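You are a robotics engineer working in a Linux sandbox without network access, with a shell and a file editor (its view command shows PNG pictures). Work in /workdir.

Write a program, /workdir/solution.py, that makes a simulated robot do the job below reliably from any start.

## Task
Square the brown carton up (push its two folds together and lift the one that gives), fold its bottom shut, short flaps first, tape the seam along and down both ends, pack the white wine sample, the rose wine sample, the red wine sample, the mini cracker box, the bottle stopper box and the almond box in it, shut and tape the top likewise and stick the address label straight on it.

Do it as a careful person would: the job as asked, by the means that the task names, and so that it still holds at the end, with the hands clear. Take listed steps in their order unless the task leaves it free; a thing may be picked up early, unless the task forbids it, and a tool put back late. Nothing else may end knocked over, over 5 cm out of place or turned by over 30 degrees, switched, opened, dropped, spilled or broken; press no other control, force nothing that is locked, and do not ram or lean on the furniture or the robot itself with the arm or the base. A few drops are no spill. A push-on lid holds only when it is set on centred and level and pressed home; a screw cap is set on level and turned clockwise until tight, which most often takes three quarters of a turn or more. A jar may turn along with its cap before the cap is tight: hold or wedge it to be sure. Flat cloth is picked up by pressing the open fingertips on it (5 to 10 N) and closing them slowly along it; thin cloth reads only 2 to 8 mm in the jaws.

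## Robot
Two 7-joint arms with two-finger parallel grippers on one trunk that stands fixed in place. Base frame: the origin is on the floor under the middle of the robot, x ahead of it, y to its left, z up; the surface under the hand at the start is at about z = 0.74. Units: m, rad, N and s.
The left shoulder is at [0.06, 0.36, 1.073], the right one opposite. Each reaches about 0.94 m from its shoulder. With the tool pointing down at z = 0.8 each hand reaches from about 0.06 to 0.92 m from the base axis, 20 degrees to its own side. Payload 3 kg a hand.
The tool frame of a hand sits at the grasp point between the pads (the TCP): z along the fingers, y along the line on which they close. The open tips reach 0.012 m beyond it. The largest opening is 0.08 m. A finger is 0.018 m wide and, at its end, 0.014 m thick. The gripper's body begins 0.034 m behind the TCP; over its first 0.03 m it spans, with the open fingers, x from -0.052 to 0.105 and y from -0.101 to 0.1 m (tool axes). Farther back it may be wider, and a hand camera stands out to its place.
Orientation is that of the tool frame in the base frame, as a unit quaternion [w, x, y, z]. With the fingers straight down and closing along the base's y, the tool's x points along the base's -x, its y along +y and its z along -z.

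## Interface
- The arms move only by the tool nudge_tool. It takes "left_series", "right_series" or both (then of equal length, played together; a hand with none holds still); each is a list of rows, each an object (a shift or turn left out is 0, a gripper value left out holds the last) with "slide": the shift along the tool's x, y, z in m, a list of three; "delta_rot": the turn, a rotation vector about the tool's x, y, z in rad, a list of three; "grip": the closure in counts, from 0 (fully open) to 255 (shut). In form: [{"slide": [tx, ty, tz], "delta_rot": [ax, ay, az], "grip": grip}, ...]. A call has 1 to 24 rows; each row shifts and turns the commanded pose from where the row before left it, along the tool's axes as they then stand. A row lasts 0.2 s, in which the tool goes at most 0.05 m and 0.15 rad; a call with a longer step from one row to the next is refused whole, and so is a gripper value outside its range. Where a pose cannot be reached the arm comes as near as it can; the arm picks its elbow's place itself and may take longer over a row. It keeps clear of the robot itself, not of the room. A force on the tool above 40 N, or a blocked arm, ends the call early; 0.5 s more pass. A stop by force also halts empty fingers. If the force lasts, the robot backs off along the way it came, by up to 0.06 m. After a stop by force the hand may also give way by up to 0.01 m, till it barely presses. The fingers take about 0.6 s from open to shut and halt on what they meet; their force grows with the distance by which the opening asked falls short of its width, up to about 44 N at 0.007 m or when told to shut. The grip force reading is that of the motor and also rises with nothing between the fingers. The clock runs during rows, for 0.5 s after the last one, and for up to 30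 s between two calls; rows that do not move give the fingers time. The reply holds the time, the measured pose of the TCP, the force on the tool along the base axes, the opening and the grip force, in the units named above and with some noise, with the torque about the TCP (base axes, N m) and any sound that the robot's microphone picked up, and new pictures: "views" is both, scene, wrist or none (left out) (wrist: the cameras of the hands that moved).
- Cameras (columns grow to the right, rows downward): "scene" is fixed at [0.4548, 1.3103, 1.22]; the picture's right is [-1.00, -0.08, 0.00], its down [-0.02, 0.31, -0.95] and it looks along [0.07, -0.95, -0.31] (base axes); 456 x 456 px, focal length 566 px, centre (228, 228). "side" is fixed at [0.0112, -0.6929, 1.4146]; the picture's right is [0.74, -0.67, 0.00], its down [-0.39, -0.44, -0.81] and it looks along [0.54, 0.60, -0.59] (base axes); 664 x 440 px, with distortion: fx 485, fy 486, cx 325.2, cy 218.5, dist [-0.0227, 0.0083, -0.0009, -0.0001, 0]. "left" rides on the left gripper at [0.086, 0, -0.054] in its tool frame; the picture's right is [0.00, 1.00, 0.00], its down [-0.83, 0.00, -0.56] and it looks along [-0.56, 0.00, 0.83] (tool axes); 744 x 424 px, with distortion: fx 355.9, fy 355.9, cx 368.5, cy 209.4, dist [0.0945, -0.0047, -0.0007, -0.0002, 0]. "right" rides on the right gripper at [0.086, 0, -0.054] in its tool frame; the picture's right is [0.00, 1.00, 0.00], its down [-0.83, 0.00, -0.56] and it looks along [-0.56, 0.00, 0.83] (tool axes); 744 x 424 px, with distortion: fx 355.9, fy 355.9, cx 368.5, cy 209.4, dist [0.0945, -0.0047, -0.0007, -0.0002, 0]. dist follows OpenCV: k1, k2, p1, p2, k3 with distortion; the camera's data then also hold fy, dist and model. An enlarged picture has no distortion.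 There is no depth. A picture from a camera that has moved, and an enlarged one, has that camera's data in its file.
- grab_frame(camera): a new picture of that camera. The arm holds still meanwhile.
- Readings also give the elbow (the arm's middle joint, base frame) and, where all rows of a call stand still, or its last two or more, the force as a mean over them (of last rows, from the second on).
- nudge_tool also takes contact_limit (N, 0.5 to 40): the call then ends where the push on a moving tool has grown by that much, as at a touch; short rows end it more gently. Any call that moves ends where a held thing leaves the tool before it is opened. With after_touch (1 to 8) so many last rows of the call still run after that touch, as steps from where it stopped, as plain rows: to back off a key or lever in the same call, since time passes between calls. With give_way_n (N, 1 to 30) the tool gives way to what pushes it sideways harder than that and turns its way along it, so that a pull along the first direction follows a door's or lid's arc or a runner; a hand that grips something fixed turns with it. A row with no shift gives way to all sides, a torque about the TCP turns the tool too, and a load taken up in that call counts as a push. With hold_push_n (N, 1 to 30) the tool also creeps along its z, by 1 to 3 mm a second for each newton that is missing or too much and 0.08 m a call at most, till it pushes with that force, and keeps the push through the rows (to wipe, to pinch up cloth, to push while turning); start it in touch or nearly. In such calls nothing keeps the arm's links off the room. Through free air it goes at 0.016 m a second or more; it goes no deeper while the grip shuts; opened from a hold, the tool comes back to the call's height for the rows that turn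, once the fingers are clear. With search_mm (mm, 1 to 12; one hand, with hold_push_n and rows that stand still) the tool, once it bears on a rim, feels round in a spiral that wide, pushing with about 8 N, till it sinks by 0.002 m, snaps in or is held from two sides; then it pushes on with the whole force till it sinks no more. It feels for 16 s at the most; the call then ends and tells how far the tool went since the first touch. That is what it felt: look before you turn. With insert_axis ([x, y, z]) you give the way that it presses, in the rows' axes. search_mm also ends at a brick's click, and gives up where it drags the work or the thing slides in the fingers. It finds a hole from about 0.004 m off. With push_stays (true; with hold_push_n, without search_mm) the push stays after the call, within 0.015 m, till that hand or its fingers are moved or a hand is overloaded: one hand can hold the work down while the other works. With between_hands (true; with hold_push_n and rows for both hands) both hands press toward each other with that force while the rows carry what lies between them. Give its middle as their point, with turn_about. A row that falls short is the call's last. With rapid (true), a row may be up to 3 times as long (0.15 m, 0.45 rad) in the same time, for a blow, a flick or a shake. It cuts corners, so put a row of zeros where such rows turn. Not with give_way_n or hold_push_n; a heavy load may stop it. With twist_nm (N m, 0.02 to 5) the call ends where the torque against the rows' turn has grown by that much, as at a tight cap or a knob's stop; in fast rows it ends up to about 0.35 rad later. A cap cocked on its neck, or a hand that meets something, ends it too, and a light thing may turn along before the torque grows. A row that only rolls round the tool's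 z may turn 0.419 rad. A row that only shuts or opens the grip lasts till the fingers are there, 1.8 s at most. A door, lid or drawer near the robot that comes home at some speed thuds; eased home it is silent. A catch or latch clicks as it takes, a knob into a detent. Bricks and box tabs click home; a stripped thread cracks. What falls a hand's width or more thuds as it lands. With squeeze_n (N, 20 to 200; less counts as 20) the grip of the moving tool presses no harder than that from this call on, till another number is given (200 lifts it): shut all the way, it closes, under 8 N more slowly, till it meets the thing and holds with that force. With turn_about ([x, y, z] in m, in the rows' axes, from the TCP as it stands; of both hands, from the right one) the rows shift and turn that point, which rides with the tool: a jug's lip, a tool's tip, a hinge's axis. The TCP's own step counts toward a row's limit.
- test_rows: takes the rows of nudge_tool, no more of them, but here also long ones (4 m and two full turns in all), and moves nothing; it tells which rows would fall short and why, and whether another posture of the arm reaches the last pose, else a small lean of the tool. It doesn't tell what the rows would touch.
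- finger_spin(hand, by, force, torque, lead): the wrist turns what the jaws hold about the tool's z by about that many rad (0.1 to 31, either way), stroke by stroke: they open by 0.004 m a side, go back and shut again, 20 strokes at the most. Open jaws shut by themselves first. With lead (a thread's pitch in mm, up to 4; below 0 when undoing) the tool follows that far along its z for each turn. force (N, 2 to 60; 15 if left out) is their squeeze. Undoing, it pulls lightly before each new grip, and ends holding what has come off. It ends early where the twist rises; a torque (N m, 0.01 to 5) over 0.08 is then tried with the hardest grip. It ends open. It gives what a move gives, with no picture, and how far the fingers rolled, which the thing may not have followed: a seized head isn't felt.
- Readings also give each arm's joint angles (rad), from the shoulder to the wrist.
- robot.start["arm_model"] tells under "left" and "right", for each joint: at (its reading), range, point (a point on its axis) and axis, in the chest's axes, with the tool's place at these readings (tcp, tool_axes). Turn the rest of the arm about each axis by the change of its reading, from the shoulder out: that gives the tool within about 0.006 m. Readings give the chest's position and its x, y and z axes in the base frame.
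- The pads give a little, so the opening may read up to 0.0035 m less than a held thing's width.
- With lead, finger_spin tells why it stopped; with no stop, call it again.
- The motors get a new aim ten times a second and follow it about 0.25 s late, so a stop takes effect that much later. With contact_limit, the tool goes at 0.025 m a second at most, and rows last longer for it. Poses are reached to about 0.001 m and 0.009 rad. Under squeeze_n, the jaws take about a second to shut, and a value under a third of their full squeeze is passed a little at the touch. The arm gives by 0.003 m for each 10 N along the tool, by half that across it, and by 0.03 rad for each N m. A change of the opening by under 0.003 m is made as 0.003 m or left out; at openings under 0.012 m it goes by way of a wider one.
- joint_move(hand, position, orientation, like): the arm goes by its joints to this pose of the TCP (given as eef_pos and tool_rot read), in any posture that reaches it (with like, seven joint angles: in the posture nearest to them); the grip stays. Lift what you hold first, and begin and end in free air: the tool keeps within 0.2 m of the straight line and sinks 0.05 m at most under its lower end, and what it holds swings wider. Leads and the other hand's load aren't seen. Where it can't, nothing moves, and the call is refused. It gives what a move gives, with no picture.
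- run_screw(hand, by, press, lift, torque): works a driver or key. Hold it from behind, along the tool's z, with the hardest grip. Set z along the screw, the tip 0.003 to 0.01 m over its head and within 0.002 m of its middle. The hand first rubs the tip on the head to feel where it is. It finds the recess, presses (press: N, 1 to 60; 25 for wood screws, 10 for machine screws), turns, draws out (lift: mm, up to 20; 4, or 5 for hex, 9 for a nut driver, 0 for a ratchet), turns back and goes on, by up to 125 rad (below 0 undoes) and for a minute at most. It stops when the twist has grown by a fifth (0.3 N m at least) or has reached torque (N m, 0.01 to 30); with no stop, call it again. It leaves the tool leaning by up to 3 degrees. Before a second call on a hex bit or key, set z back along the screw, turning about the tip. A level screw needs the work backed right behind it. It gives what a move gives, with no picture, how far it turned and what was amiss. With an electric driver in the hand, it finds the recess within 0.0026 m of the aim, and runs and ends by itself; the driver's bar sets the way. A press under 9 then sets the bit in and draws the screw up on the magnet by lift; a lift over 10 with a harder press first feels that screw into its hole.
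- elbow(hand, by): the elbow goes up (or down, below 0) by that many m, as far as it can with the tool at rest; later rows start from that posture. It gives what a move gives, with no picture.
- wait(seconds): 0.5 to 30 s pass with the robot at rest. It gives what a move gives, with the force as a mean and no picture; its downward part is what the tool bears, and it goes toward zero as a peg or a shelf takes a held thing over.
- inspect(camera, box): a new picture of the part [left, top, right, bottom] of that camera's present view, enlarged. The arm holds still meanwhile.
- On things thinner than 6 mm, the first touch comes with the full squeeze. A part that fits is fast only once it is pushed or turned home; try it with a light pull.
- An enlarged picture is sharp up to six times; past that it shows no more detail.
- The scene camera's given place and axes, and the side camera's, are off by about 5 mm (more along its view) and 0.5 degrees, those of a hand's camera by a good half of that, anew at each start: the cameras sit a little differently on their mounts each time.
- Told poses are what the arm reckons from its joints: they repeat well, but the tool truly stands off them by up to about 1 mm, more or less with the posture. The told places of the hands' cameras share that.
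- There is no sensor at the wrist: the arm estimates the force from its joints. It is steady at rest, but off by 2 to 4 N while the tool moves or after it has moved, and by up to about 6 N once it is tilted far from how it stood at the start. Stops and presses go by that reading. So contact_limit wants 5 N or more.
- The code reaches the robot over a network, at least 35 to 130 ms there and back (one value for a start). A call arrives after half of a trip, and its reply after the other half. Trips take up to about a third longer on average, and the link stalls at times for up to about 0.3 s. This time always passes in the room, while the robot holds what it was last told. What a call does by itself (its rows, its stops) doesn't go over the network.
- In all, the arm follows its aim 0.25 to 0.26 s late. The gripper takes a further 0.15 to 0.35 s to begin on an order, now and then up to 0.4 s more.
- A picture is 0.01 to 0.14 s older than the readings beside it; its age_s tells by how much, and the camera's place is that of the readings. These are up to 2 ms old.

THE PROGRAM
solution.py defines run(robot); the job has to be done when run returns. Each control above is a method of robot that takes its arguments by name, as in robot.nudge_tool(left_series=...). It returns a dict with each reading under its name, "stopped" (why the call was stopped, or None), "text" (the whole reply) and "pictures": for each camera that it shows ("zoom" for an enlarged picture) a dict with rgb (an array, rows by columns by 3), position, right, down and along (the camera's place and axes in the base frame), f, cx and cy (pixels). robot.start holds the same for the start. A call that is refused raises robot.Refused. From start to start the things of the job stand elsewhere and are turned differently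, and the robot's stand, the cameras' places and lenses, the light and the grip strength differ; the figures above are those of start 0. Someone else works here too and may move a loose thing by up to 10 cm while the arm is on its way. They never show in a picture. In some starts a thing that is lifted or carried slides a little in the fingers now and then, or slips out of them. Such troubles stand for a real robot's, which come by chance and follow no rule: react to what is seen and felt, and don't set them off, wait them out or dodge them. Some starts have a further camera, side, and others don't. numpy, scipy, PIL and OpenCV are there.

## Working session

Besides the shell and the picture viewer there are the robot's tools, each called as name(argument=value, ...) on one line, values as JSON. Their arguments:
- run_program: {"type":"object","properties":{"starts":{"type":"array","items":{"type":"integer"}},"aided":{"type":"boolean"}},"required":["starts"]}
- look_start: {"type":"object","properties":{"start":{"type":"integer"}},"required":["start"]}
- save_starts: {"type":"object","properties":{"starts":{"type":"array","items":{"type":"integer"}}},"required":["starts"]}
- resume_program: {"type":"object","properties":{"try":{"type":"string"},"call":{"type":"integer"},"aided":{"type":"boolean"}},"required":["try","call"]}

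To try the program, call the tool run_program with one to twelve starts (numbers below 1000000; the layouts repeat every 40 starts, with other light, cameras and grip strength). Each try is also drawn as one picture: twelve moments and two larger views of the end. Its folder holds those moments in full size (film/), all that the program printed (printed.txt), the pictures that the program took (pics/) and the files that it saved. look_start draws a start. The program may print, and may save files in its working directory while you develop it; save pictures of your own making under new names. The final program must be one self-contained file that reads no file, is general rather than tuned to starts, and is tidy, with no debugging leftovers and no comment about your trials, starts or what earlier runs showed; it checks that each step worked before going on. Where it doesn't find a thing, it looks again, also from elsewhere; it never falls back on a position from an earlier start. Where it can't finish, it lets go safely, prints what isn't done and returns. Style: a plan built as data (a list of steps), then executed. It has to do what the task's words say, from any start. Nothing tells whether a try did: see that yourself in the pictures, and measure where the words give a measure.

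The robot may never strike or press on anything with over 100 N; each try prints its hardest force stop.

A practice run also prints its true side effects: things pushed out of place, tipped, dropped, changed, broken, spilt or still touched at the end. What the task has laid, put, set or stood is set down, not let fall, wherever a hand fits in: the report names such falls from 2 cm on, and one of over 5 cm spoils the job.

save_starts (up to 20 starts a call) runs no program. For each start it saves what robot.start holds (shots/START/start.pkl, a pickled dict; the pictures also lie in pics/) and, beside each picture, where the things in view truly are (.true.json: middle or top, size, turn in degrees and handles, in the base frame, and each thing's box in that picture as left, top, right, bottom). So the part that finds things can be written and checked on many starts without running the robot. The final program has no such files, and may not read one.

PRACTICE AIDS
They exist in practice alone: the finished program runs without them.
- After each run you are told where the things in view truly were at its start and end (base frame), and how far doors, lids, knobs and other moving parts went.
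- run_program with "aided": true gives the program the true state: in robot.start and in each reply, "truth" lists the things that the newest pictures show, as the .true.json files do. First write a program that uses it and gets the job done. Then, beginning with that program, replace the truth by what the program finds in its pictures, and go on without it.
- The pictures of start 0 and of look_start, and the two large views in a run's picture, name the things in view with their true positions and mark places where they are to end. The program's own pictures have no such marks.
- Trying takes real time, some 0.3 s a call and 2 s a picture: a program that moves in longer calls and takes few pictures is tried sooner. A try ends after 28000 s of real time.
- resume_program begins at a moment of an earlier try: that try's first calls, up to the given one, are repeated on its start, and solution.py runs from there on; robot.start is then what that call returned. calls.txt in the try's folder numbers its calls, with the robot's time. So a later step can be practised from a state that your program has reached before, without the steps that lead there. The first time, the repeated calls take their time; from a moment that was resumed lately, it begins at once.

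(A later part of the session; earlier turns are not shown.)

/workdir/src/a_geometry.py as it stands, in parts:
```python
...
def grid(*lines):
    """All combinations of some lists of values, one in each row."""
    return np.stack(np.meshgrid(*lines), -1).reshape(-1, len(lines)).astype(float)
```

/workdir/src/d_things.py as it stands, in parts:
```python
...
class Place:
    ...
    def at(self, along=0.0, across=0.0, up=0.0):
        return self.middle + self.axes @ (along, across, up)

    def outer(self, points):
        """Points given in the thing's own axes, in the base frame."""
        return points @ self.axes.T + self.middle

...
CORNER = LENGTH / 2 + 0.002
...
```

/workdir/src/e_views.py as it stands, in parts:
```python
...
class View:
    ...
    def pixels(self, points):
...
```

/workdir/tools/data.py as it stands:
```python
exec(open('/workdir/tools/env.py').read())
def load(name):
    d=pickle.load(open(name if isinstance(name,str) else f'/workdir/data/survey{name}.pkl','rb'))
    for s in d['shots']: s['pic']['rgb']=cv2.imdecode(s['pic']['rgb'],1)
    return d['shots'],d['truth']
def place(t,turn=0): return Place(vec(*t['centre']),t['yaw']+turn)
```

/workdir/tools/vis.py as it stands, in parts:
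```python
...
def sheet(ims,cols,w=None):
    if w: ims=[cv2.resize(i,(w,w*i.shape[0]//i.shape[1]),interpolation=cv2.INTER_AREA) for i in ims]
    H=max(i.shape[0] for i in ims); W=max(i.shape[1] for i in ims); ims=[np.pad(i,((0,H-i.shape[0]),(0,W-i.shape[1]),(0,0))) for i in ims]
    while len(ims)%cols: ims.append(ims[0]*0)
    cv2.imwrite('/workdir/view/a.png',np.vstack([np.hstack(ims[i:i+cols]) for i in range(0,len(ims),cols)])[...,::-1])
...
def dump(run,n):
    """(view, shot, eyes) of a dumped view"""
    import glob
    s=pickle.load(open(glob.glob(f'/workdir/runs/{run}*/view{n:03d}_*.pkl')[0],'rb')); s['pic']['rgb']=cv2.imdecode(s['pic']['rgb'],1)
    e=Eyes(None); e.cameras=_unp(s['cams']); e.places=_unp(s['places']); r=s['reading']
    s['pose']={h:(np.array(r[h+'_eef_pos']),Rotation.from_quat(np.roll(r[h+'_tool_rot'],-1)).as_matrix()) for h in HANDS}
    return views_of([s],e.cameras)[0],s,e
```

run_program(starts=[3,9,27,29,25,47,43,14], aided=true)

```text
start 3: the program ran to its end; ended at 1544 s after 730 calls; force stops 0; side effects: none; picture: runs/079_start3/film.png
truly, at the start (base frame, m): brown carton middle [0.574, 0.198, 0.742], turned -85.0 degrees; white wine sample middle [0.407, 0.44, 0.758], turned -103.0 degrees; brown carton inside top [0.529, 0.195, 0.828], turned -85.0 degrees; rose wine sample middle [0.773, 0.521, 0.758], turned 79.0 degrees; red wine sample middle [0.584, 0.409, 0.758], turned 122.0 degrees; mini cracker box middle [0.739, 0.39, 0.757], turned 109.0 degrees; bottle stopper box middle [0.624, 0.545, 0.756], turned -175.0 degrees; almond box middle [0.81, 0.28, 0.755], turned -96.0 degrees; address label middle [0.654, -0.342, 0.815], turned -85.0 degrees; brown carton back bottom flap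 middle [0.494, 0.021, 0.752], turned to 0.0 degrees (shut 90.0, open 0.0); brown carton right bottom flap middle [0.501, -0.013, 0.745], turned to -0.0 degrees (shut 90.0, open 0.0); brown carton back wall middle [0.588, 0.029, 0.752], turned to 178.0 degrees (shut 90.0, open 0.0); brown carton front bottom flap middle [0.48, 0.191, 0.742], turned to 0.0 degrees (shut 90.0, open 0.0); brown carton back top flap middle [0.681, 0.037, 0.752], turned to 0.0 degrees (shut 90.0, open 0.0); brown carton left bottom flap middle [0.481, 0.226, 0.749], turned to 0.0 degrees (shut 90.0, open 0.0); brown carton left wall middle [0.571, 0.233, 0.749], turned to 2.0 degrees (shut 90.0, open 0.0)
truly, at the end (base frame, m): brown carton middle [0.54, 0.286, 0.876], turned 179.0 degrees; white wine sample middle [0.397, 0.443, 0.758], turned -93.0 degrees; brown carton inside top [0.539, 0.199, 0.921], turned 179.0 degrees; rose wine sample middle [0.773, 0.521, 0.758], turned 79.0 degrees; red wine sample middle [0.413, 0.668, 0.758], turned 121.0 degrees; mini cracker box middle [0.739, 0.39, 0.757], turned 109.0 degrees; bottle stopper box middle [0.624, 0.545, 0.756], turned -175.0 degrees; almond box middle [0.81, 0.28, 0.755], turned -96.0 degrees; address label middle [0.654, -0.342, 0.815], turned -85.0 degrees; brown carton front bottom flap middle [0.54, 0.243, 0.927], turned to 90.2 degrees (shut 90.0, open 0.0); brown carton right bottom flap middle [0.46, 0.2, 0.923], turned to 89.9 degrees (shut 90.0, open 0.0); brown carton right wall middle [0.417, 0.2, 0.876], turned to 89.8 degrees (shut 90.0, open 0.0); brown carton back bottom flap middle [0.538, 0.156, 0.927], turned to 90.1 degrees (shut 90.0, open 0.0); brown carton left bottom flap middle [0.618, 0.198,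 0.923], turned to 89.9 degrees (shut 90.0, open 0.0); brown carton front top flap middle [0.54, 0.286, 0.783], turned to 0.3 degrees (shut 90.0, open 0.0); brown carton right top flap middle [0.417, 0.2, 0.787], turned to 0.0 degrees (shut 90.0, open 0.0)
truly, parts that move: brown carton back bottom flap turns from 90 (shut) to 0 (open) degrees: 0 at the start, -2.7 to 90.3 on the way, 90.1 at the end; brown carton right bottom flap turns from 90 (shut) to 0 (open) degrees: -0 at the start, -0 to 119.5 on the way, 89.9 at the end; brown carton back wall turns from 90 (shut) to 0 (open) degrees: 178 at the start, 45.3 to 178 on the way, 90.2 at the end; brown carton front bottom flap turns from 90 (shut) to 0 (open) degrees: 0 at the start, -1.5 to 90.3 on the way, 90.2 at the end; brown carton back top flap turns from 90 (shut) to 0 (open) degrees: 0 at the start, 0 to 1.3 on the way, 1.1 at the end; brown carton left bottom flap turns from 90 (shut) to 0 (open) degrees: 0 at the start, 0 to 120.3 on the way, 89.9 at the end; brown carton left wall turns from 90 (shut) to 0 (open) degrees: 2 at the start, 2 to 112.1 on the way, 89.8 at the end; brown carton left top flap turns from 90 (shut) to 0 (open) degrees: 0 at the start, 0 to 0.5 on the way, 0.5 at the end
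tape the bottom: stopped in row 6 (right hand): the held thing left the tool; the commanded pose is now the measured one
tape the bottom: the tape has a gap
tape the bottom: the tape has a gap
tape the bottom: the tape has a gap
tape the bottom: the tape has a gap
tape the bottom: stopped in row 5 (right hand): the held thing left the tool; the commanded pose is now the measured one
tape the bottom: the tape gun cannot be got at
tape the bottom: the tape gun cannot be got at
tape the bottom: the tape gun cannot be got at
tape the bottom: the tape gun cannot be got at

start 9: the program ran to its end; ended at 1305 s after 667 calls; force stops 0; side effects: none; picture: runs/079_start9/film.png
truly, at the start (base frame, m): brown carton middle [0.528, 0.136, 0.742], turned 7.0 degrees; white wine sample middle [0.4, 0.369, 0.758], turned -16.0 degrees; brown carton inside top [0.534, 0.091, 0.828], turned 7.0 degrees; rose wine sample middle [0.321, 0.309, 0.758], turned -77.0 degrees; red wine sample middle [0.682, 0.426, 0.758], turned 26.0 degrees; mini cracker box middle [0.432, 0.499, 0.757], turned 139.0 degrees; bottle stopper box middle [0.525, 0.414, 0.756], turned -51.0 degrees; almond box middle [0.625, 0.523, 0.755], turned -81.0 degrees; address label middle [0.758, -0.317, 0.815], turned -82.0 degrees; brown carton left bottom flap middle [0.504, 0.042, 0.749], turned to 0.0 degrees (shut 90.0, open 0.0); brown carton front bottom flap middle [0.54, 0.043, 0.742], turned to 0.0 degrees (shut 90.0, open 0.0); brown carton left wall middle [0.494, 0.131, 0.749], turned to 2.0 degrees (shut 90.0, open 0.0); red tape gun middle [0.633, -0.173, 0.769], turned 6.0 degrees; brown carton back bottom flap middle [0.708, 0.063, 0.752], turned to 0.0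 degrees (shut 90.0, open 0.0); brown carton left top flap middle [0.483, 0.221, 0.749], turned to 0.0 degrees (shut 90.0, open 0.0); brown carton front top flap middle [0.517, 0.229, 0.742], turned to 0.0 degrees (shut 90.0, open 0.0)
truly, at the end (base frame, m): brown carton middle [0.528, 0.255, 0.792], turned -1.0 degrees; white wine sample middle [0.623, 0.148, 0.765], turned -90.0 degrees; brown carton inside top [0.527, 0.168, 0.748], turned -1.0 degrees; rose wine sample middle [0.429, 0.151, 0.765], turned -91.0 degrees; red wine sample middle [0.587, 0.148, 0.765], turned -90.0 degrees; mini cracker box middle [0.468, 0.152, 0.764], turned 89.0 degrees; bottle stopper box middle [0.53, 0.149, 0.759], turned -91.0 degrees; almond box middle [0.527, 0.149, 0.79], turned 89.0 degrees; address label middle [0.533, 0.124, 0.845], turned -89.0 degrees; brown carton front top flap middle [0.527, 0.212, 0.843], turned to 90.2 degrees (shut 90.0, open 0.0); brown carton left top flap middle [0.448, 0.169, 0.839], turned to 89.9 degrees (shut 90.0, open 0.0)
truly, parts that move: brown carton left bottom flap turns from 90 (shut) to 0 (open) degrees: 0 at the start, 0 to 121.8 on the way, 89.7 at the end; brown carton front bottom flap turns from 90 (shut) to 0 (open) degrees: 0 at the start, -1.4 to 90.3 on the way, 90 at the end; brown carton left wall turns from 90 (shut) to 0 (open) degrees: 2 at the start, 2 to 111.8 on the way, 89.9 at the end; brown carton back bottom flap turns from 90 (shut) to 0 (open) degrees: 0 at the start, -2.7 to 90.3 on the way, 90 at the end; brown carton left top flap turns from 90 (shut) to 0 (open) degrees: 0 at the start, -1.5 to 120.2 on the way, 89.9 at the end; brown carton front top flap turns from 90 (shut) to 0 (open) degrees: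 0 at the start, -1.5 to 90.3 on the way, 90.2 at the end; brown carton back top flap turns from 90 (shut) to 0 (open) degrees: 0 at the start, 0 to 90.3 on the way, 90.2 at the end; brown carton right top flap turns from 90 (shut) to 0 (open) degrees: -0 at the start, -0.1 to 120 on the way, 89.9 at the end
pack the almond box: stopped in row 7 (left hand): the held thing left the tool; the commanded pose is now the measured one
tape the top: stopped in row 6 (right hand): the held thing left the tool; the commanded pose is now the measured one
The tape gun has slid in the hand, and is taken anew.
tape the top: the tape has a gap

start 27: the program ran to its end; ended at 1155 s after 595 calls; force stops 0; side effects: none; picture: runs/079_start27/film.png
truly, at the start (base frame, m): brown carton middle [0.604, 0.0, 0.742], turned -104.0 degrees; white wine sample middle [0.601, 0.374, 0.758], turned 34.0 degrees; brown carton inside top [0.56, 0.011, 0.828], turned -104.0 degrees; rose wine sample middle [0.642, 0.18, 0.758], turned -119.0 degrees; red wine sample middle [0.851, -0.031, 0.758], turned -148.0 degrees; mini cracker box middle [0.54, 0.281, 0.757], turned 22.0 degrees; bottle stopper box middle [0.734, 0.285, 0.756], turned 115.0 degrees; almond box middle [0.789, 0.146, 0.755], turned 14.0 degrees; address label middle [0.508, -0.538, 0.815], turned -104.0 degrees; brown carton back bottom flap middle [0.472, -0.143, 0.752], turned to 0.0 degrees (shut 90.0, open 0.0); brown carton back wall middle [0.563, -0.165, 0.752], turned to 178.0 degrees (shut 90.0, open 0.0); brown carton right bottom flap middle [0.467, -0.178, 0.745], turned to -0.0 degrees (shut 90.0, open 0.0); brown carton front bottom flap middle [0.512, 0.022, 0.742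], turned to 0.0 degrees (shut 90.0, open 0.0); brown carton back top flap middle [0.654, -0.187, 0.752], turned to 0.0 degrees (shut 90.0, open 0.0); brown carton left bottom flap middle [0.525, 0.056, 0.749], turned to 0.0 degrees (shut 90.0, open 0.0); brown carton left wall middle [0.612, 0.034, 0.749], turned to 2.0 degrees (shut 90.0, open 0.0)
truly, at the end (base frame, m): brown carton middle [0.623, 0.213, 0.792], turned -11.0 degrees; white wine sample middle [0.698, 0.09, 0.765], turned -100.0 degrees; brown carton inside top [0.607, 0.128, 0.748], turned -11.0 degrees; rose wine sample middle [0.506, 0.126, 0.765], turned 79.0 degrees; red wine sample middle [0.663, 0.096, 0.765], turned 80.0 degrees; mini cracker box middle [0.544, 0.118, 0.764], turned -101.0 degrees; bottle stopper box middle [0.606, 0.111, 0.759], turned 80.0 degrees; almond box middle [0.604, 0.107, 0.79], turned -100.0 degrees; address label middle [0.608, 0.085, 0.845], turned -100.0 degrees; label feeder middle [0.533, -0.544, 0.777], turned -104.0 degrees; red tape gun middle [0.53, -0.382, 0.769], turned -14.0 degrees
truly, parts that move: brown carton back bottom flap turns from 90 (shut) to 0 (open) degrees: 0 at the start, -2.8 to 90.3 on the way, 90 at the end; brown carton back wall turns from 90 (shut) to 0 (open) degrees: 178 at the start, 45 to 178 on the way, 90.2 at the end; brown carton right bottom flap turns from 90 (shut) to 0 (open) degrees: -0 at the start, -0 to 118.5 on the way, 89.7 at the end; brown carton front bottom flap turns from 90 (shut) to 0 (open) degrees: 0 at the start, -1.4 to 90.3 on the way, 90 at the end; brown carton back top flap turns from 90 (shut) to 0 (open) degrees: 0 at the start, 0 to 90.3 on the way, 90.2 at the end; brown carton left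 bottom flap turns from 90 (shut) to 0 (open) degrees: 0 at the start, 0 to 120 on the way, 89.7 at the end; brown carton left wall turns from 90 (shut) to 0 (open) degrees: 2 at the start, 2 to 114.7 on the way, 89.8 at the end; brown carton right wall turns from 90 (shut) to 0 (open) degrees: 2 at the start, 2 to 135 on the way, 89.8 at the end

start 29: the program ran to its end; ended at 1089 s after 560 calls; force stops 0; side effects: none; picture: runs/079_start29/film.png
truly, at the start (base frame, m): brown carton middle [0.566, 0.17, 0.742], turned 25.0 degrees; white wine sample middle [0.48, 0.389, 0.758], turned 180.0 degrees; brown carton inside top [0.585, 0.13, 0.828], turned 25.0 degrees; rose wine sample middle [0.375, 0.556, 0.758], turned 11.0 degrees; red wine sample middle [0.635, 0.408, 0.758], turned 7.0 degrees; mini cracker box middle [0.41, 0.471, 0.757], turned 6.0 degrees; bottle stopper box middle [0.601, 0.518, 0.756], turned -30.0 degrees; almond box middle [0.739, 0.479, 0.755], turned 2.0 degrees; address label middle [0.753, -0.302, 0.815], turned -104.0 degrees; brown carton front top flap middle [0.527, 0.255, 0.742], turned to 0.0 degrees (shut 90.0, open 0.0); brown carton left top flap middle [0.496, 0.237, 0.749], turned to 0.0 degrees (shut 90.0, open 0.0); brown carton left bottom flap middle [0.573, 0.074, 0.749], turned to 0.0 degrees (shut 90.0, open 0.0); brown carton left wall middle [0.535, 0.155, 0.749], turned to 2.0 degrees (shut 90.0, open 0.0); brown carton back top flap middle [0.68, 0.327, 0.752], turned to 0.0 degrees (shut 90.0, open 0.0); brown carton front bottom flap middle [0.606, 0.085, 0.742], turned to 0.0 degrees (shut 90.0, open 0.0); brown carton right top flap middle [0.714, 0.339, 0.745], turned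 to -0.0 degrees (shut 90.0, open 0.0)
truly, at the end (base frame, m): brown carton middle [0.564, 0.292, 0.792], turned -1.0 degrees; white wine sample middle [0.657, 0.185, 0.765], turned 89.0 degrees; brown carton inside top [0.562, 0.205, 0.748], turned -1.0 degrees; rose wine sample middle [0.464, 0.189, 0.765], turned -92.0 degrees; red wine sample middle [0.621, 0.185, 0.765], turned -91.0 degrees; mini cracker box middle [0.503, 0.187, 0.764], turned -92.0 degrees; bottle stopper box middle [0.563, 0.187, 0.759], turned -92.0 degrees; almond box middle [0.561, 0.188, 0.79], turned -91.0 degrees; address label middle [0.564, 0.162, 0.845], turned -91.0 degrees; brown carton front top flap middle [0.563, 0.249, 0.843], turned to 90.2 degrees (shut 90.0, open 0.0); brown carton left top flap middle [0.483, 0.207, 0.839], turned to 89.9 degrees (shut 90.0, open 0.0); brown carton left wall middle [0.44, 0.208, 0.792], turned to 89.9 degrees (shut 90.0, open 0.0); brown carton back top flap middle [0.561, 0.162, 0.843], turned to 90.1 degrees (shut 90.0, open 0.0)
truly, parts that move: brown carton front top flap turns from 90 (shut) to 0 (open) degrees: 0 at the start, -1.5 to 90.3 on the way, 90.2 at the end; brown carton left top flap turns from 90 (shut) to 0 (open) degrees: 0 at the start, -1.5 to 118.8 on the way, 89.9 at the end; brown carton left bottom flap turns from 90 (shut) to 0 (open) degrees: 0 at the start, 0 to 120 on the way, 89.7 at the end; brown carton left wall turns from 90 (shut) to 0 (open) degrees: 2 at the start, 2 to 110.6 on the way, 89.9 at the end; brown carton back top flap turns from 90 (shut) to 0 (open) degrees: 0 at the start, 0 to 90.3 on the way, 90.1 at the end; brown carton front bottom flap turns from 90 (shut) to 0 (open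) degrees: 0 at the start, -1.5 to 90.3 on the way, 90 at the end; brown carton right top flap turns from 90 (shut) to 0 (open) degrees: -0 at the start, -0.1 to 120.4 on the way, 89.9 at the end; brown carton back wall turns from 90 (shut) to 0 (open) degrees: 178 at the start, 45 to 178 on the way, 90.1 at the end
tape the top: stopped in row 6 (right hand): the held thing left the tool; the commanded pose is now the measured one

start 25: the program ran to its end; ended at 1269 s after 639 calls; force stops 0; side effects: none; picture: runs/079_start25/film.png
truly, at the start (base frame, m): brown carton middle [0.607, -0.066, 0.742], turned -97.0 degrees; white wine sample middle [0.54, 0.101, 0.758], turned -17.0 degrees; brown carton inside top [0.563, -0.061, 0.828], turned -97.0 degrees; rose wine sample middle [0.849, 0.259, 0.758], turned -9.0 degrees; red wine sample middle [0.805, -0.175, 0.758], turned 164.0 degrees; mini cracker box middle [0.688, 0.286, 0.757], turned -72.0 degrees; bottle stopper box middle [0.76, 0.26, 0.756], turned 82.0 degrees; almond box middle [0.839, 0.16, 0.755], turned -3.0 degrees; address label middle [0.576, -0.612, 0.815], turned -97.0 degrees; brown carton back wall middle [0.587, -0.235, 0.752], turned to 178.0 degrees (shut 90.0, open 0.0); brown carton back bottom flap middle [0.493, -0.224, 0.752], turned to 0.0 degrees (shut 90.0, open 0.0); brown carton right wall middle [0.582, -0.27, 0.745], turned to 2.0 degrees (shut 90.0, open 0.0); brown carton right bottom flap middle [0.493, -0.259, 0.745], turned to -0.0 degrees (shut 90.0, open 0.0); brown carton back top flap middle [0.68, -0.246, 0.752], turned to 0.0 degrees (shut 90.0, open 0.0); brown carton front bottom flap middle [0.514, -0.055, 0.742], turned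 to 0.0 degrees (shut 90.0, open 0.0); brown carton left wall middle [0.611, -0.032, 0.749], turned to 2.0 degrees (shut 90.0, open 0.0)
truly, at the end (base frame, m): brown carton middle [0.596, 0.215, 0.792], turned -7.0 degrees; white wine sample middle [0.679, 0.099, 0.765], turned 84.0 degrees; brown carton inside top [0.585, 0.129, 0.748], turned -7.0 degrees; red wine sample middle [0.643, 0.103, 0.765], turned 84.0 degrees; mini cracker box middle [0.525, 0.12, 0.764], turned -97.0 degrees; address label middle [0.588, 0.085, 0.845], turned -95.0 degrees; red tape gun middle [0.579, -0.457, 0.769], turned -8.0 degrees; label feeder middle [0.602, -0.615, 0.777], turned -97.0 degrees; brown carton front top flap middle [0.591, 0.172, 0.843], turned to 90.2 degrees (shut 90.0, open 0.0); brown carton left top flap middle [0.508, 0.139, 0.839], turned to 89.9 degrees (shut 90.0, open 0.0)
truly, parts that move: brown carton back wall turns from 90 (shut) to 0 (open) degrees: 178 at the start, 45 to 178 on the way, 90.4 at the end; brown carton back bottom flap turns from 90 (shut) to 0 (open) degrees: 0 at the start, -2.9 to 90.3 on the way, 90 at the end; brown carton right wall turns from 90 (shut) to 0 (open) degrees: 2 at the start, 2 to 135 on the way, 89.6 at the end; brown carton right bottom flap turns from 90 (shut) to 0 (open) degrees: -0 at the start, -0 to 118.5 on the way, 89.7 at the end; brown carton back top flap turns from 90 (shut) to 0 (open) degrees: 0 at the start, -0.1 to 90.3 on the way, 90 at the end; brown carton front bottom flap turns from 90 (shut) to 0 (open) degrees: 0 at the start, -1.5 to 90.3 on the way, 90 at the end; brown carton left wall turns from 90 (shut) to 0 (open) degrees: 2 at the start, 2 to 113.1 on the way, 89.6 at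 the end; brown carton right top flap turns from 90 (shut) to 0 (open) degrees: -0 at the start, -0.9 to 119.8 on the way, 89.9 at the end
make room: stopped in row 22 (left hand): the held thing left the tool; the commanded pose is now the measured one

start 47: the program ran to its end; ended at 1375 s after 700 calls; force stops 0; side effects: none; picture: runs/079_start47/film.png
truly, at the start (base frame, m): brown carton middle [0.593, 0.025, 0.742], turned -100.0 degrees; white wine sample middle [0.623, 0.329, 0.758], turned -35.0 degrees; brown carton inside top [0.549, 0.032, 0.828], turned -100.0 degrees; rose wine sample middle [0.821, -0.024, 0.758], turned 86.0 degrees; red wine sample middle [0.719, 0.226, 0.758], turned 1.0 degrees; mini cracker box middle [0.539, 0.413, 0.757], turned 88.0 degrees; bottle stopper box middle [0.423, 0.128, 0.756], turned 70.0 degrees; almond box middle [0.734, 0.352, 0.755], turned 167.0 degrees; address label middle [0.539, -0.576, 0.815], turned -90.0 degrees; brown carton back top flap middle [0.655, -0.159, 0.752], turned to 0.0 degrees (shut 90.0, open 0.0); brown carton right top flap middle [0.645, -0.193, 0.745], turned to -0.0 degrees (shut 90.0, open 0.0); brown carton back wall middle [0.563, -0.143, 0.752], turned to 178.0 degrees (shut 90.0, open 0.0); brown carton right wall middle [0.557, -0.177, 0.745], turned to 2.0 degrees (shut 90.0, open 0.0); brown carton back bottom flap middle [0.471, -0.126, 0.752], turned to 0.0 degrees (shut 90.0, open 0.0); brown carton right bottom flap middle [0.468, -0.161, 0.745], turned to -0.0 degrees (shut 90.0, open 0.0); brown carton front top flap middle [0.686, 0.008, 0.742], turned to 0.0 degrees (shut 90.0, open 0.0)
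truly, at the end (base frame, m): brown carton middle [0.523, 0.252, 0.792], turned 0.0 degrees; white wine sample middle [0.62, 0.145, 0.765], turned -90.0 degrees; brown carton inside top [0.522, 0.166, 0.748], turned 0.0 degrees; rose wine sample middle [0.425, 0.148, 0.765], turned 89.0 degrees; red wine sample middle [0.584, 0.147, 0.765], turned -90.0 degrees; mini cracker box middle [0.464, 0.147, 0.764], turned -91.0 degrees; bottle stopper box middle [0.527, 0.146, 0.759], turned 90.0 degrees; address label middle [0.539, -0.576, 0.815], turned -90.0 degrees; red tape gun middle [0.402, -0.231, 0.781], turned 22.0 degrees; brown carton front top flap middle [0.523, 0.218, 0.869], turned to 52.4 degrees (shut 90.0, open 0.0); label feeder middle [0.565, -0.576, 0.777], turned -90.0 degrees; brown carton back wall middle [0.522, 0.079, 0.792], turned to 90.1 degrees (shut 90.0, open 0.0); brown carton left top flap middle [0.444, 0.166, 0.841], turned to 87.5 degrees (shut 90.0, open 0.0); brown carton back top flap middle [0.522, 0.113, 0.869], turned to 52.4 degrees (shut 90.0, open 0.0); brown carton back bottom flap middle [0.522, 0.122, 0.742], turned to 90.0 degrees (shut 90.0, open 0.0); brown carton left wall middle [0.4, 0.166, 0.792], turned to 89.9 degrees (shut 90.0, open 0.0)
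truly, parts that move: brown carton back top flap turns from 90 (shut) to 0 (open) degrees: 0 at the start, 0 to 90.3 on the way, 52.4 at the end; brown carton right top flap turns from 90 (shut) to 0 (open) degrees: -0 at the start, -0 to 120.9 on the way, 87.5 at the end; brown carton back wall turns from 90 (shut) to 0 (open) degrees: 178 at the start, 45 to 178 on the way, 90.1 at the end; brown carton right wall turns from 90 (shut) to 0 (open) degrees: 2 at the start, 2 to 135 on the way, 89.9 at the end; brown carton back bottom flap turns from 90 (shut) to 0 (open) degrees: 0 at the start, -2.8 to 90.3 on the way, 90 at the end; brown carton right bottom flap turns from 90 (shut) to 0 (open) degrees: -0 at the start, -0 to 119.4 on the way, 89.7 at the end; brown carton front top flap turns from 90 (shut) to 0 (open) degrees: 0 at the start, -1.5 to 90.3 on the way, 52.4 at the end; brown carton left wall turns from 90 (shut) to 0 (open) degrees: 2 at the start, 2 to 114.3 on the way, 89.9 at the end
make room: stopped in row 6 (left hand): the held thing left the tool; the commanded pose is now the measured one
tape the bottom: stopped in row 22 (right hand): the held thing left the tool; the commanded pose is now the measured one
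tape the bottom: stopped in row 4 (right hand): the held thing left the tool; the commanded pose is now the measured one
pack the rose wine sample: stopped in row 8 (left hand): the held thing left the tool; the commanded pose is now the measured one
tape the top: stopped in row 17 (right hand): the held thing left the tool; the commanded pose is now the measured one
tape the top: the right hand fell short by 0.019 m and 0.00 rad
tape the top: the right hand fell short by 0.019 m and 0.00 rad
tape the top: the right hand fell short by 0.020 m and 0.00 rad
tape the top: the right hand fell short by 0.019 m and 0.00 rad
tape the top: the right hand fell short by 0.022 m and 0.00 rad
tape the top: the right hand fell short by 0.019 m and 0.00 rad
tape the top: the right hand fell short by 0.022 m and 0.00 rad

start 43: the program ran to its end; ended at 2017 s after 936 calls; force stops 0; side effects: none; picture: runs/079_start43/film.png
truly, at the start (base frame, m): brown carton middle [0.574, 0.198, 0.742], turned -85.0 degrees; white wine sample middle [0.407, 0.44, 0.758], turned -103.0 degrees; brown carton inside top [0.529, 0.195, 0.828], turned -85.0 degrees; rose wine sample middle [0.773, 0.521, 0.758], turned 79.0 degrees; red wine sample middle [0.584, 0.409, 0.758], turned 122.0 degrees; mini cracker box middle [0.739, 0.39, 0.757], turned 109.0 degrees; bottle stopper box middle [0.624, 0.545, 0.756], turned -175.0 degrees; almond box middle [0.81, 0.28, 0.755], turned -96.0 degrees; address label middle [0.654, -0.342, 0.815], turned -85.0 degrees; brown carton back wall middle [0.588, 0.029, 0.752], turned to 178.0 degrees (shut 90.0, open 0.0); brown carton right wall middle [0.591, -0.006, 0.745], turned to 2.0 degrees (shut 90.0, open 0.0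); brown carton left bottom flap middle [0.481, 0.226, 0.749], turned to 0.0 degrees (shut 90.0, open 0.0); brown carton back top flap middle [0.681, 0.037, 0.752], turned to 0.0 degrees (shut 90.0, open 0.0); brown carton right top flap middle [0.68, 0.002, 0.745], turned to -0.0 degrees (shut 90.0, open 0.0); red tape gun middle [0.625, -0.188, 0.769], turned 5.0 degrees; brown carton back bottom flap middle [0.494, 0.021, 0.752], turned to 0.0 degrees (shut 90.0, open 0.0)
truly, at the end (base frame, m): brown carton middle [0.54, 0.286, 0.876], turned 180.0 degrees; white wine sample middle [0.407, 0.44, 0.758], turned -103.0 degrees; brown carton inside top [0.539, 0.199, 0.921], turned 180.0 degrees; rose wine sample middle [0.773, 0.521, 0.758], turned 79.0 degrees; red wine sample middle [0.584, 0.409, 0.758], turned 122.0 degrees; mini cracker box middle [0.739, 0.39, 0.757], turned 109.0 degrees; bottle stopper box middle [0.624, 0.545, 0.756], turned -175.0 degrees; almond box middle [0.854, 0.349, 0.755], turned -102.0 degrees; address label middle [0.654, -0.342, 0.815], turned -85.0 degrees; brown carton front bottom flap middle [0.54, 0.243, 0.927], turned to 90.2 degrees (shut 90.0, open 0.0); brown carton right bottom flap middle [0.46, 0.199, 0.923], turned to 89.9 degrees (shut 90.0, open 0.0); brown carton right wall middle [0.417, 0.199, 0.876], turned to 89.8 degrees (shut 90.0, open 0.0); brown carton back bottom flap middle [0.539, 0.155, 0.927], turned to 90.2 degrees (shut 90.0, open 0.0); brown carton left bottom flap middle [0.618, 0.199, 0.923], turned to 89.9 degrees (shut 90.0, open 0.0); brown carton front top flap middle [0.54, 0.286, 0.783], turned to -0.1 degrees (shut 90.0, open 0.0); brown carton right top flap middle [0.417, 0.2,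 0.787], turned to 0.0 degrees (shut 90.0, open 0.0)
truly, parts that move: brown carton back wall turns from 90 (shut) to 0 (open) degrees: 178 at the start, 45.1 to 178 on the way, 90.2 at the end; brown carton right wall turns from 90 (shut) to 0 (open) degrees: 2 at the start, 2 to 134.9 on the way, 89.8 at the end; brown carton left bottom flap turns from 90 (shut) to 0 (open) degrees: 0 at the start, 0 to 121.4 on the way, 89.9 at the end; brown carton back top flap turns from 90 (shut) to 0 (open) degrees: 0 at the start, -0.2 to 2 on the way, 1.5 at the end; brown carton right top flap turns from 90 (shut) to 0 (open) degrees: -0 at the start, -0 to -0 on the way, 0 at the end; brown carton back bottom flap turns from 90 (shut) to 0 (open) degrees: 0 at the start, -2.8 to 90.3 on the way, 90.2 at the end; brown carton right bottom flap turns from 90 (shut) to 0 (open) degrees: -0 at the start, -0 to 118.7 on the way, 89.9 at the end; brown carton left top flap turns from 90 (shut) to 0 (open) degrees: 0 at the start, 0 to 0 on the way, 0 at the end
tape the bottom: stopped in row 8 (right hand): the held thing left the tool; the commanded pose is now the measured one
tape the bottom: the tape gun cannot be got at
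The tape gun has slid in the hand, and is taken anew.
tape the bottom: the tape has a gap
tape the bottom: the tape has a gap
tape the bottom: stopped in row 6 (right hand): the held thing left the tool; the commanded pose is now the measured one
tape the bottom: the tape has a gap
tape the bottom: the tape has a gap
The tape gun has slid in the hand, and is taken anew.
tape the bottom: the tape has a gap
The tape gun has slid in the hand, and is taken anew.
tape the bottom: the tape has a gap
The tape gun has slid in the hand, and is taken anew.
tape the bottom: the tape has a gap

start 14: the program ran to its end; ended at 1589 s after 818 calls; force stops 1, the hardest at 40 N; side effects: none; picture: runs/079_start14/film.png
truly, at the start (base frame, m): brown carton middle [0.612, 0.277, 0.742], turned 4.0 degrees; white wine sample middle [0.696, 0.67, 0.758], turned -122.0 degrees; brown carton inside top [0.615, 0.233, 0.828], turned 4.0 degrees; rose wine sample middle [0.512, 0.684, 0.758], turned 1.0 degrees; red wine sample middle [0.778, 0.524, 0.758], turned 143.0 degrees; mini cracker box middle [0.621, 0.503, 0.757], turned -152.0 degrees; bottle stopper box middle [0.572, 0.609, 0.756], turned 177.0 degrees; almond box middle [0.472, 0.48, 0.755], turned -46.0 degrees; address label middle [0.723, -0.249, 0.815], turned -77.0 degrees; brown carton left bottom flap middle [0.583, 0.185, 0.749], turned to 0.0 degrees (shut 90.0, open 0.0); red tape gun middle [0.719, -0.028, 0.769], turned -7.0 degrees; brown carton front bottom flap middle [0.618, 0.183, 0.742], turned to 0.0 degrees (shut 90.0, open 0.0); brown carton left wall middle [0.577, 0.275, 0.749], turned to 2.0 degrees (shut 90.0, open 0.0); brown carton back bottom flap middle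 [0.788, 0.196, 0.752], turned to 0.0 degrees (shut 90.0, open 0.0); label feeder middle [0.748, -0.243, 0.777], turned -77.0 degrees; brown carton left top flap middle [0.57, 0.364, 0.749], turned to 0.0 degrees (shut 90.0, open 0.0)
truly, at the end (base frame, m): brown carton middle [0.569, 0.332, 0.792], turned 1.0 degrees; white wine sample middle [0.668, 0.227, 0.765], turned 91.0 degrees; brown carton inside top [0.57, 0.246, 0.748], turned 1.0 degrees; rose wine sample middle [0.472, 0.226, 0.765], turned -90.0 degrees; red wine sample middle [0.632, 0.228, 0.765], turned 91.0 degrees; mini cracker box middle [0.511, 0.229, 0.764], turned 90.0 degrees; bottle stopper box middle [0.573, 0.227, 0.759], turned 91.0 degrees; almond box middle [0.569, 0.228, 0.79], turned -89.0 degrees; address label middle [0.723, -0.249, 0.815], turned -77.0 degrees; brown carton front top flap middle [0.57, 0.298, 0.869], turned to 52.9 degrees (shut 90.0, open 0.0); brown carton left top flap middle [0.492, 0.245, 0.841], turned to 87.7 degrees (shut 90.0, open 0.0); brown carton back top flap middle [0.572, 0.193, 0.869], turned to 52.9 degrees (shut 90.0, open 0.0); brown carton left wall middle [0.449, 0.244, 0.792], turned to 89.7 degrees (shut 90.0, open 0.0); brown carton right top flap middle [0.649, 0.246, 0.841], turned to 87.7 degrees (shut 90.0, open 0.0)
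truly, parts that move: brown carton left bottom flap turns from 90 (shut) to 0 (open) degrees: 0 at the start, 0 to 120.5 on the way, 89.7 at the end; brown carton front bottom flap turns from 90 (shut) to 0 (open) degrees: 0 at the start, -1.5 to 90.3 on the way, 90 at the end; brown carton left wall turns from 90 (shut) to 0 (open) degrees: 2 at the start, 2 to 113.3 on the way, 89.7 at the end; brown carton back bottom flap turns from 90 (shut) to 0 (open) degrees: 0 at the start, -2.8 to 90.3 on the way, 90 at the end; brown carton left top flap turns from 90 (shut) to 0 (open) degrees: 0 at the start, -1.5 to 119.3 on the way, 87.7 at the end; brown carton front top flap turns from 90 (shut) to 0 (open) degrees: 0 at the start, -1.5 to 90.3 on the way, 52.9 at the end; brown carton back top flap turns from 90 (shut) to 0 (open) degrees: 0 at the start, -0.1 to 90.3 on the way, 52.9 at the end; brown carton right top flap turns from 90 (shut) to 0 (open) degrees: -0 at the start, -0 to 120.8 on the way, 87.7 at the end
square the carton up: stopped in row 8 (left hand): the force on the tool passed its limit at 40 N (the readings are from after the stop); the commanded pose is now the measured one
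tape the top: the right hand fell short by 0.031 m and 0.09 rad
tape the top: the right hand fell short by 0.035 m and 0.09 rad
tape the top: the right hand fell short by 0.036 m and 0.09 rad
tape the top: the right hand fell short by 0.036 m and 0.09 rad
tape the top: the right hand fell short by 0.036 m and 0.09 rad
tape the top: the right hand fell short by 0.017 m and 0.00 rad
tape the top: the right hand fell short by 0.035 m and 0.08 rad
tape the top: the right hand fell short by 0.032 m and 0.09 rad
tape the top: the right hand fell short by 0.031 m and 0.09 rad
tape the top: the right hand fell short by 0.017 m and 0.00 rad
```

```bash
cd /workdir; sh tools/sum.sh 79
```

```text
=== 14 
  !135 (left hand): the force on the tool passed its limit at 40 N  @square_up,come_to_folds NOTE flaps 0.2 0.2 L2 L2 NOTE wall 4 snap Tok/ok#.... Tok/ok##... IN whi 97,-20,25 y0 t0 | ros -98,-19,25 y0 t0 | red 61,-19,25 y0 t0 | min -59,-17,24 y0 t0 | bot 2,-19,20 y0 t0 | alm -1,-19,51 y0 t0 NOTE flaps 0.1 0.1 
  !893 the right hand fell short by 0.031 m and 0.09 rad @tape_seam,draw_tape,roll_tape 
  !1261 the right hand fell short by 0.017 m and 0.00 rad @tape_seam,draw_tape 
  !1335 the right hand fell short by 0.035 m and 0.08 rad @tape_seam,draw_tape,roll_tape 
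  !1555 the right hand fell short by 0.017 m and 0.00 rad @tape_seam,draw_tape GAVE UP
=== 25 
  !54 (left hand): the held thing left the tool @make_room,clear_items,put_at,carry NOTE flaps 0.1 0.2 L2 L5 NOTE wall 7 snap Tok/ok#.... Tok/ok##... IN whi 94,-20,25 y0 t0 | ros -99,-25,25 y0 t0 | red 58,-21,25 y0 t0 | min -60,-17,24 y0 t0 | bot 2,-19,19 y0 t0 | alm 0,-6,50 y0 t0 NOTE flaps 0.2 0.1 L2 L4 NOTE wall 6 snap Tok/ok##### Tok/ok##### LABEL [ 2. -43. 2.] yaw 1.6 tilt 0 DONE
=== 27 NOTE flaps 0.2 0.2 L13 L14 L13 L12 L10 L8 NOTE wall 8 snap Tok/ok##... Tok/ok#.... IN whi 96,-23,25 y0 t0 | ros -98,-22,25 y0 t0 | red 60,-23,25 y0 t0 | min -60,-23,24 y0 t0 | bot 2,-18,19 y0 t0 | alm 0,-23,50 y0 t0 NOTE flaps 0.2 0.2 L5 L5 NOTE wall 8 snap Tok/ok##### Tok/ok##### LABEL [ 2. -43. 2.] yaw 0.1 tilt 0 DONE
=== 29 NOTE flaps 0.1 0.1 L4 L5 NOTE wall 7 snap h-22.5 Tok/ok##... Tok/ok#.... IN whi 96,-21,25 y0 t0 | ros -97,-22,25 y0 t0 | red 60,-21,25 y0 t0 | min -58,-22,24 y0 t0 | bot 2,-21,20 y0 t0 | alm 0,-20,51 y0 t0 NOTE flaps 0.1 0.1 L2 L3 NOTE wall 6 snap 
  !951 (right hand): the held thing left the tool @tape_seam,put_at SUPPRESSED stopped in row 1 (right hand): the held thing lef Tok/ok##### Tok/ok##### LABEL [ 0. -46. 2.] yaw -0.1 tilt 0 DONE
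=== 3 NOTE flaps 0.2 0.3 
  !276 (right hand): the held thing left the tool @tape_seam,draw_tape,carry L3 L2 NOTE wall 7 snap Tok/ok#.... Tok/............... 
  !417 the tape has a gap @tape_seam Tok/ok#.... Tok/............... snap L14 L15 L13 L2 L3 NOTE wall 9 snap Tok/ok#.... Tok/###............ 
  !551 the tape has a gap @tape_seam Tok/ok#.... Tok/###............ L4 L3 NOTE wall 6 snap Tok/ok#.... Tok/###............ 
  !820 the tape has a gap @tape_seam Tok/ok##... Tok/###............ 
  !880 (right hand): the held thing left the tool @tape_seam,draw_tape,roll_tape Tok/ok#.... Tok/###............ drag drag drag drag drag drag drag 
  !1446 the tape gun cannot be got at @tape_seam,put_gun_away Tok/ok#.... Tok/###............ 
  !1510 the tape gun cannot be got at @tape_seam,put_gun_away Tok/ok##... Tok/###............ 
  !1535 the tape gun cannot be got at @tape_seam,put_gun_away GAVE UP
=== 43 NOTE flaps 0.2 0.3 
  !290 (right hand): the held thing left the tool @tape_seam,draw_tape,carry drag drag drag drag drag drag drag drag drag 
  !759 the tape gun cannot be got at @tape_seam,put_gun_away drag drag drag drag SLID 
  !1206 the tape has a gap @tape_seam L3 L3 NOTE wall 6 snap Tok/ok#.... Tok/............... 
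  !1360 the tape has a gap @tape_seam Tok/ok#.... Tok/............... 
  !1408 (right hand): the held thing left the tool @tape_seam,draw_tape,carry Tok/ok#.... Tok/............... L4 L4 NOTE wall 7 snap Tok/ok#.... Tok/............... 
  !1564 the tape has a gap @tape_seam Tok/ok#.... Tok/............... L3 L4 NOTE wall 8 snap h-27.3 Tok/ok#.... Tok/............... 
  !1701 the tape has a gap @tape_seam Tok/ok#.... Tok/............... SLID Tok/ok#.... Tok/............... 
  !1804 the tape has a gap @tape_seam Tok/ok#.... Tok/............... SLID h-7.0 Tok/ok#.... Tok/............... 
=== 47 
  !148 (left hand): the held thing left the tool @make_room,clear_items,put_at,carry NOTE flaps 0.2 0.2 
  !421 (right hand): the held thing left the tool @tape_seam,draw_tape,carry L2 L3 NOTE wall 5 snap 
  !532 (right hand): the held thing left the tool @tape_seam,put_at,carry Tok/ok#.... Tok/ok#.... 
  !700 (left hand): the held thing left the tool @pack,put_in,carry IN whi 97,-21,25 y0 t0 | ros -98,-20,25 y0 t0 | red 61,-20,25 y0 t0 | min -59,-20,24 y0 t0 | bot 3,-21,20 y0 t0 | alm 0,-19,51 y0 t0 NOTE flaps 0.2 0.1 
  !1097 (right hand): the held thing left the tool @tape_seam,draw_tape,carry drag 
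  !1158 the right hand fell short by 0.019 m and 0.00 rad @tape_seam,put_gun_away,drag_thing SUPPRESSED the left hand fell short by 0.020 m and 0.00 rad  SUPPRESSED the right hand fell short by 0.252 m and 0.00 rad drag 
  !1195 the right hand fell short by 0.019 m and 0.00 rad @tape_seam,put_gun_away,drag_thing drag 
  !1232 the right hand fell short by 0.020 m and 0.00 rad @tape_seam,put_gun_away,drag_thing SUPPRESSED the left hand fell short by 0.020 m and 0.00 rad  SUPPRESSED the right hand fell short by 0.251 m and 0.00 rad drag 
=== 9 NOTE flaps 0.2 0.2 L3 L4 NOTE wall 5 snap Tok/ok#.... Tok/ok#.... 
  !793 (left hand): the held thing left the tool @pack,put_in,carry IN whi 95,-20,25 y0 t0 | ros -98,-21,25 y0 t0 | red 59,-20,25 y0 t0 | min -59,-18,24 y0 t0 | bot 2,-20,19 y0 t0 | alm 0,-21,50 y0 t0 NOTE flaps 0.1 0.2 
  !972 (right hand): the held thing left the tool @tape_seam,draw_tape,carry h-29.8 SLID h-29.8 
  !1088 the tape has a gap @tape_seam L2 L4 NOTE wall 6 snap h-22.0 Tok/ok##### Tok/ok##### LABEL [ 2. -44. 2.] yaw 1.6 tilt 0 DONE
```

```bash
cd /workdir; d=runs/079_start43; grep -n -B32 -A3 'tape -1' $d/log.txt | sed -n 1,40p | cut -c1-170; ls $d | grep view | sed -n '95,135p' | tr '\n' ' '
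```

```text
700- 1314.8 l [0.512 0.265 0.944] e [1 0 4] 0.01 F [-3 -2 13] w0.080  
701-.1314.8 r [0.276 0.188 1.01 ] e [-1 -1  1] 0.01 F [ 0  1 -4] w0.023  
702-    NOTE wall 6
703- 1317.3 l [0.512 0.265 0.944] e [1 0 4] 0.01 F [-2 -2 13] w0.080  
704- 1317.3 r [0.318 0.187 1.043] e [ 0 -2  1] 0.00 F [ 1  2 -8] w0.023  
705- 1318.7 l [0.512 0.265 0.944] e [1 0 4] 0.01 F [-3 -1 14] w0.080   heard: snap
706- 1318.7 r [0.334 0.187 1.051] e [-1 -2  2] 0.01 F [ 2  3 -7] w0.023   heard: snap
707- 1323.7 l [0.512 0.265 0.944] e [1 0 4] 0.01 F [-4 -1 15] w0.080  
708-.1323.7 r [0.499 0.028 0.998] e [0 0 1] 0.01 F [ 0  1 -6] w0.022  
709-    handle -18.5 [-7.7  0.3  1.2  1.  -0.2] 0.91 [-1.  0. -1.]
710- 1329.4 l [0.512 0.265 0.944] e [1 0 4] 0.01 F [-3 -1 14] w0.080  
711-.1329.4 r [ 0.59  -0.209  0.828] e [0 0 0] 0.00 F [ 0  1 -5] w0.022  
712- 1331.2 l [0.512 0.265 0.944] e [1 0 4] 0.01 F [-3 -1 14] w0.080  
713-.1331.2 r [ 0.592 -0.209  0.828] e [1 0 0] 0.00 F [-1  2 -5] w0.022  
714- 1333.0 l [0.512 0.265 0.944] e [1 0 4] 0.01 F [-3 -1 14] w0.080  
715-.1333.0 r [ 0.59  -0.209  0.803] e [-1  0  0] 0.01 F [ 0  1 -4] w0.022  
716- 1336.3 r [ 0.59  -0.209  0.783] e [0 0 3] 0.01 F [-1  1 -2] w0.022  row 12 (right hand): the force on the tool changed by as mu
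717-.1337.6 r [ 0.591 -0.209  0.783] e [0 0 0] 0.01 F [-1  1  1] w0.050  
718-.1339.6 r [ 0.594 -0.208  1.06 ] e [3 1 0] 0.01 F [-1  1 -2] w0.050  
719-.   find tape gun 0.49 1.00 94 [ 0.6263 -0.1882  4.2565]
720-.   unmoved 1.00 94 0.001
721-    CMP tape gun [ 0.626 -0.188] 4 err [  98 -229] 3.3 tilt 90
722-.1342.6 l [0.513 0.426 1.083] e [ 0  1 -1] 0.00 F [-2 -1 -1] w0.080  
723-.1344.1 l [0.533 0.472 1.12 ] e [1 0 0] 0.00 F [-1 -1  0] w0.080  
724- 1346.9 r [ 0.528 -0.068  1.12 ] jm [-0.02 -0.1   0.49  2.08  0.32  1.04 -1.23] 
725-    carton [ 0.5318  0.2009 -0.6199 -0.1536 90.     91.0199 90.     91.4855] 394 0.92 [0. 0.]
726-    CMP box [0.532 0.201] -1 err [0 0] -0.0 l90 r90 f90 b90 w90 z0.927
727- 1349.9 l [0.673 0.29  1.028] jm [ 0.02  0.34  0.08  1.7   0.06  1.26 -2.69] 
728- 1352.6 l [0.535 0.471 1.12 ] jm [-0.18 -0.17 -0.13  2.13  0.24  1.27 -1.97] 
729-    tape 1 [33 32 32 33 34 35 37 40 39 39 35 31] [18 18 17 16 16 16 17 16 17 16 16  2  0  0  0]
730- 1356.1 r [0.39  0.112 1.027] jm [ 0.49  0.08  0.5   2.15 -0.2   0.8   0.74] 
731- 1359.7 r [ 0.529 -0.069  1.12 ] jm [ 0.47 -0.09  0.02  2.08  0.27  1.04 -1.2 ] 
732:    tape -1 [45 43 43 47 58 58 42 41 39 36 35 36] [1 2 2 1 1 1 1 1 1 0 1 1 0 0 1]
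733-TROUBLE the tape has a gap @tape_seam:1784
734-.1362.2 l [0.535 0.479 1.148] e [0 0 0] 0.00 F [ 0 -1 -1] w0.080  
735-.1362.2 r [ 0.529 -0.077  1.149] e [0 0 0] 0.00 F [-1  2 -1] w0.050  
736- 1364.5 r [ 0.42 -0.46  1.14] jm [-0.25 -0.58 -0.02  2.45 -0.01  1.27 -0.26] 
737- 1367.6 l [0.421 0.46  1.14 ] jm [-0.2  -0.58 -0.06  2.46 -0.04  1.27 -0.24] 
738- 1370.8 l [0.535 0.471 1.12 ] jm [-0.21 -0.17 -0.11  2.13  0.24  1.27 -1.97] 
739- 1372.9 r [ 0.529 -0.069  1.12 ] jm [ 0.45 -0.09  0.04  2.08  0.27  1.03 -1.2 ] 
view095_tape_r.pkl view096_tape_r.pkl view097_tape_r.pkl view098_tape_r.pkl view099_tape_r.pkl view100_tape_r.pkl view101_tape_r.pkl view102_tape_r.pkl view103_tape_r.pkl view104_tape_r.pkl view105_tape_r.pkl view106_tape_r.pkl view107_tape_r.pkl view108_tape_r.pkl view109_tape_r.pkl view110_tape_r.pkl view111_tape_r.pkl view112_tape_r.pkl view113_tape_r.pkl view114_tape_r.pkl view115_tape_l.pkl view116_tape_r.pkl view117_tape_l.pkl view118_tape_r.pkl view119_tape_l.pkl view120_tape_r.pkl view121_tape_l.pkl view122_tape_r.pkl view123_tape_r.pkl view124_tape_r.pkl view125_tape_r.pkl view126_tape_r.pkl view127_tape_r.pkl view128_tape_r.pkl view129_tape_r.pkl view130_tape_r.pkl view131_tape_l.pkl view132_tape_r.pkl view133_tape_l.pkl view134_tape_r.pkl view135_tape_l.pkl 
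```

```bash
cd /workdir; cat > /tmp/n1.py <<'E'
exec(open('/workdir/tools/vis.py').read())
import glob,sys
ims=[]
for run,idx in (('079_start43',(0,)),('079_start3',(0,3)),('079_start9',(0,))):
    L=[]
    for f in sorted(glob.glob(f'/workdir/runs/{run}/view*_tape_r.pkl')):
        s=pickle.load(open(f,'rb')); p=s['reading']['right_eef_pos']
        if abs(p[2]-1.027)<.003 and p[0]<.45: L.append(int(f.split('view')[1][:3]))
    for i in idx:
        v,s,e=dump(run,L[i]); b=e.places['carton']; im=v.picture['rgb'].copy()
        for q in v.pixels(b.outer(grid(-CORNER,(-.05,-.01,.01,.05),(-.012,-.024,-.05)))): cv2.circle(im,np.int32(q).tolist(),1,(0,255,255),-1)
        c=v.pixels(b.at(-CORNER,0,-.03)).astype(int); ims.append(cv2.resize(np.pad(im,((120,120),(120,120),(0,0)))[c[1]:c[1]+240,c[0]:c[0]+240],(270,270)))
sheet(ims,4)
E
python3 /tmp/n1.py
```

```text
(no output)
```

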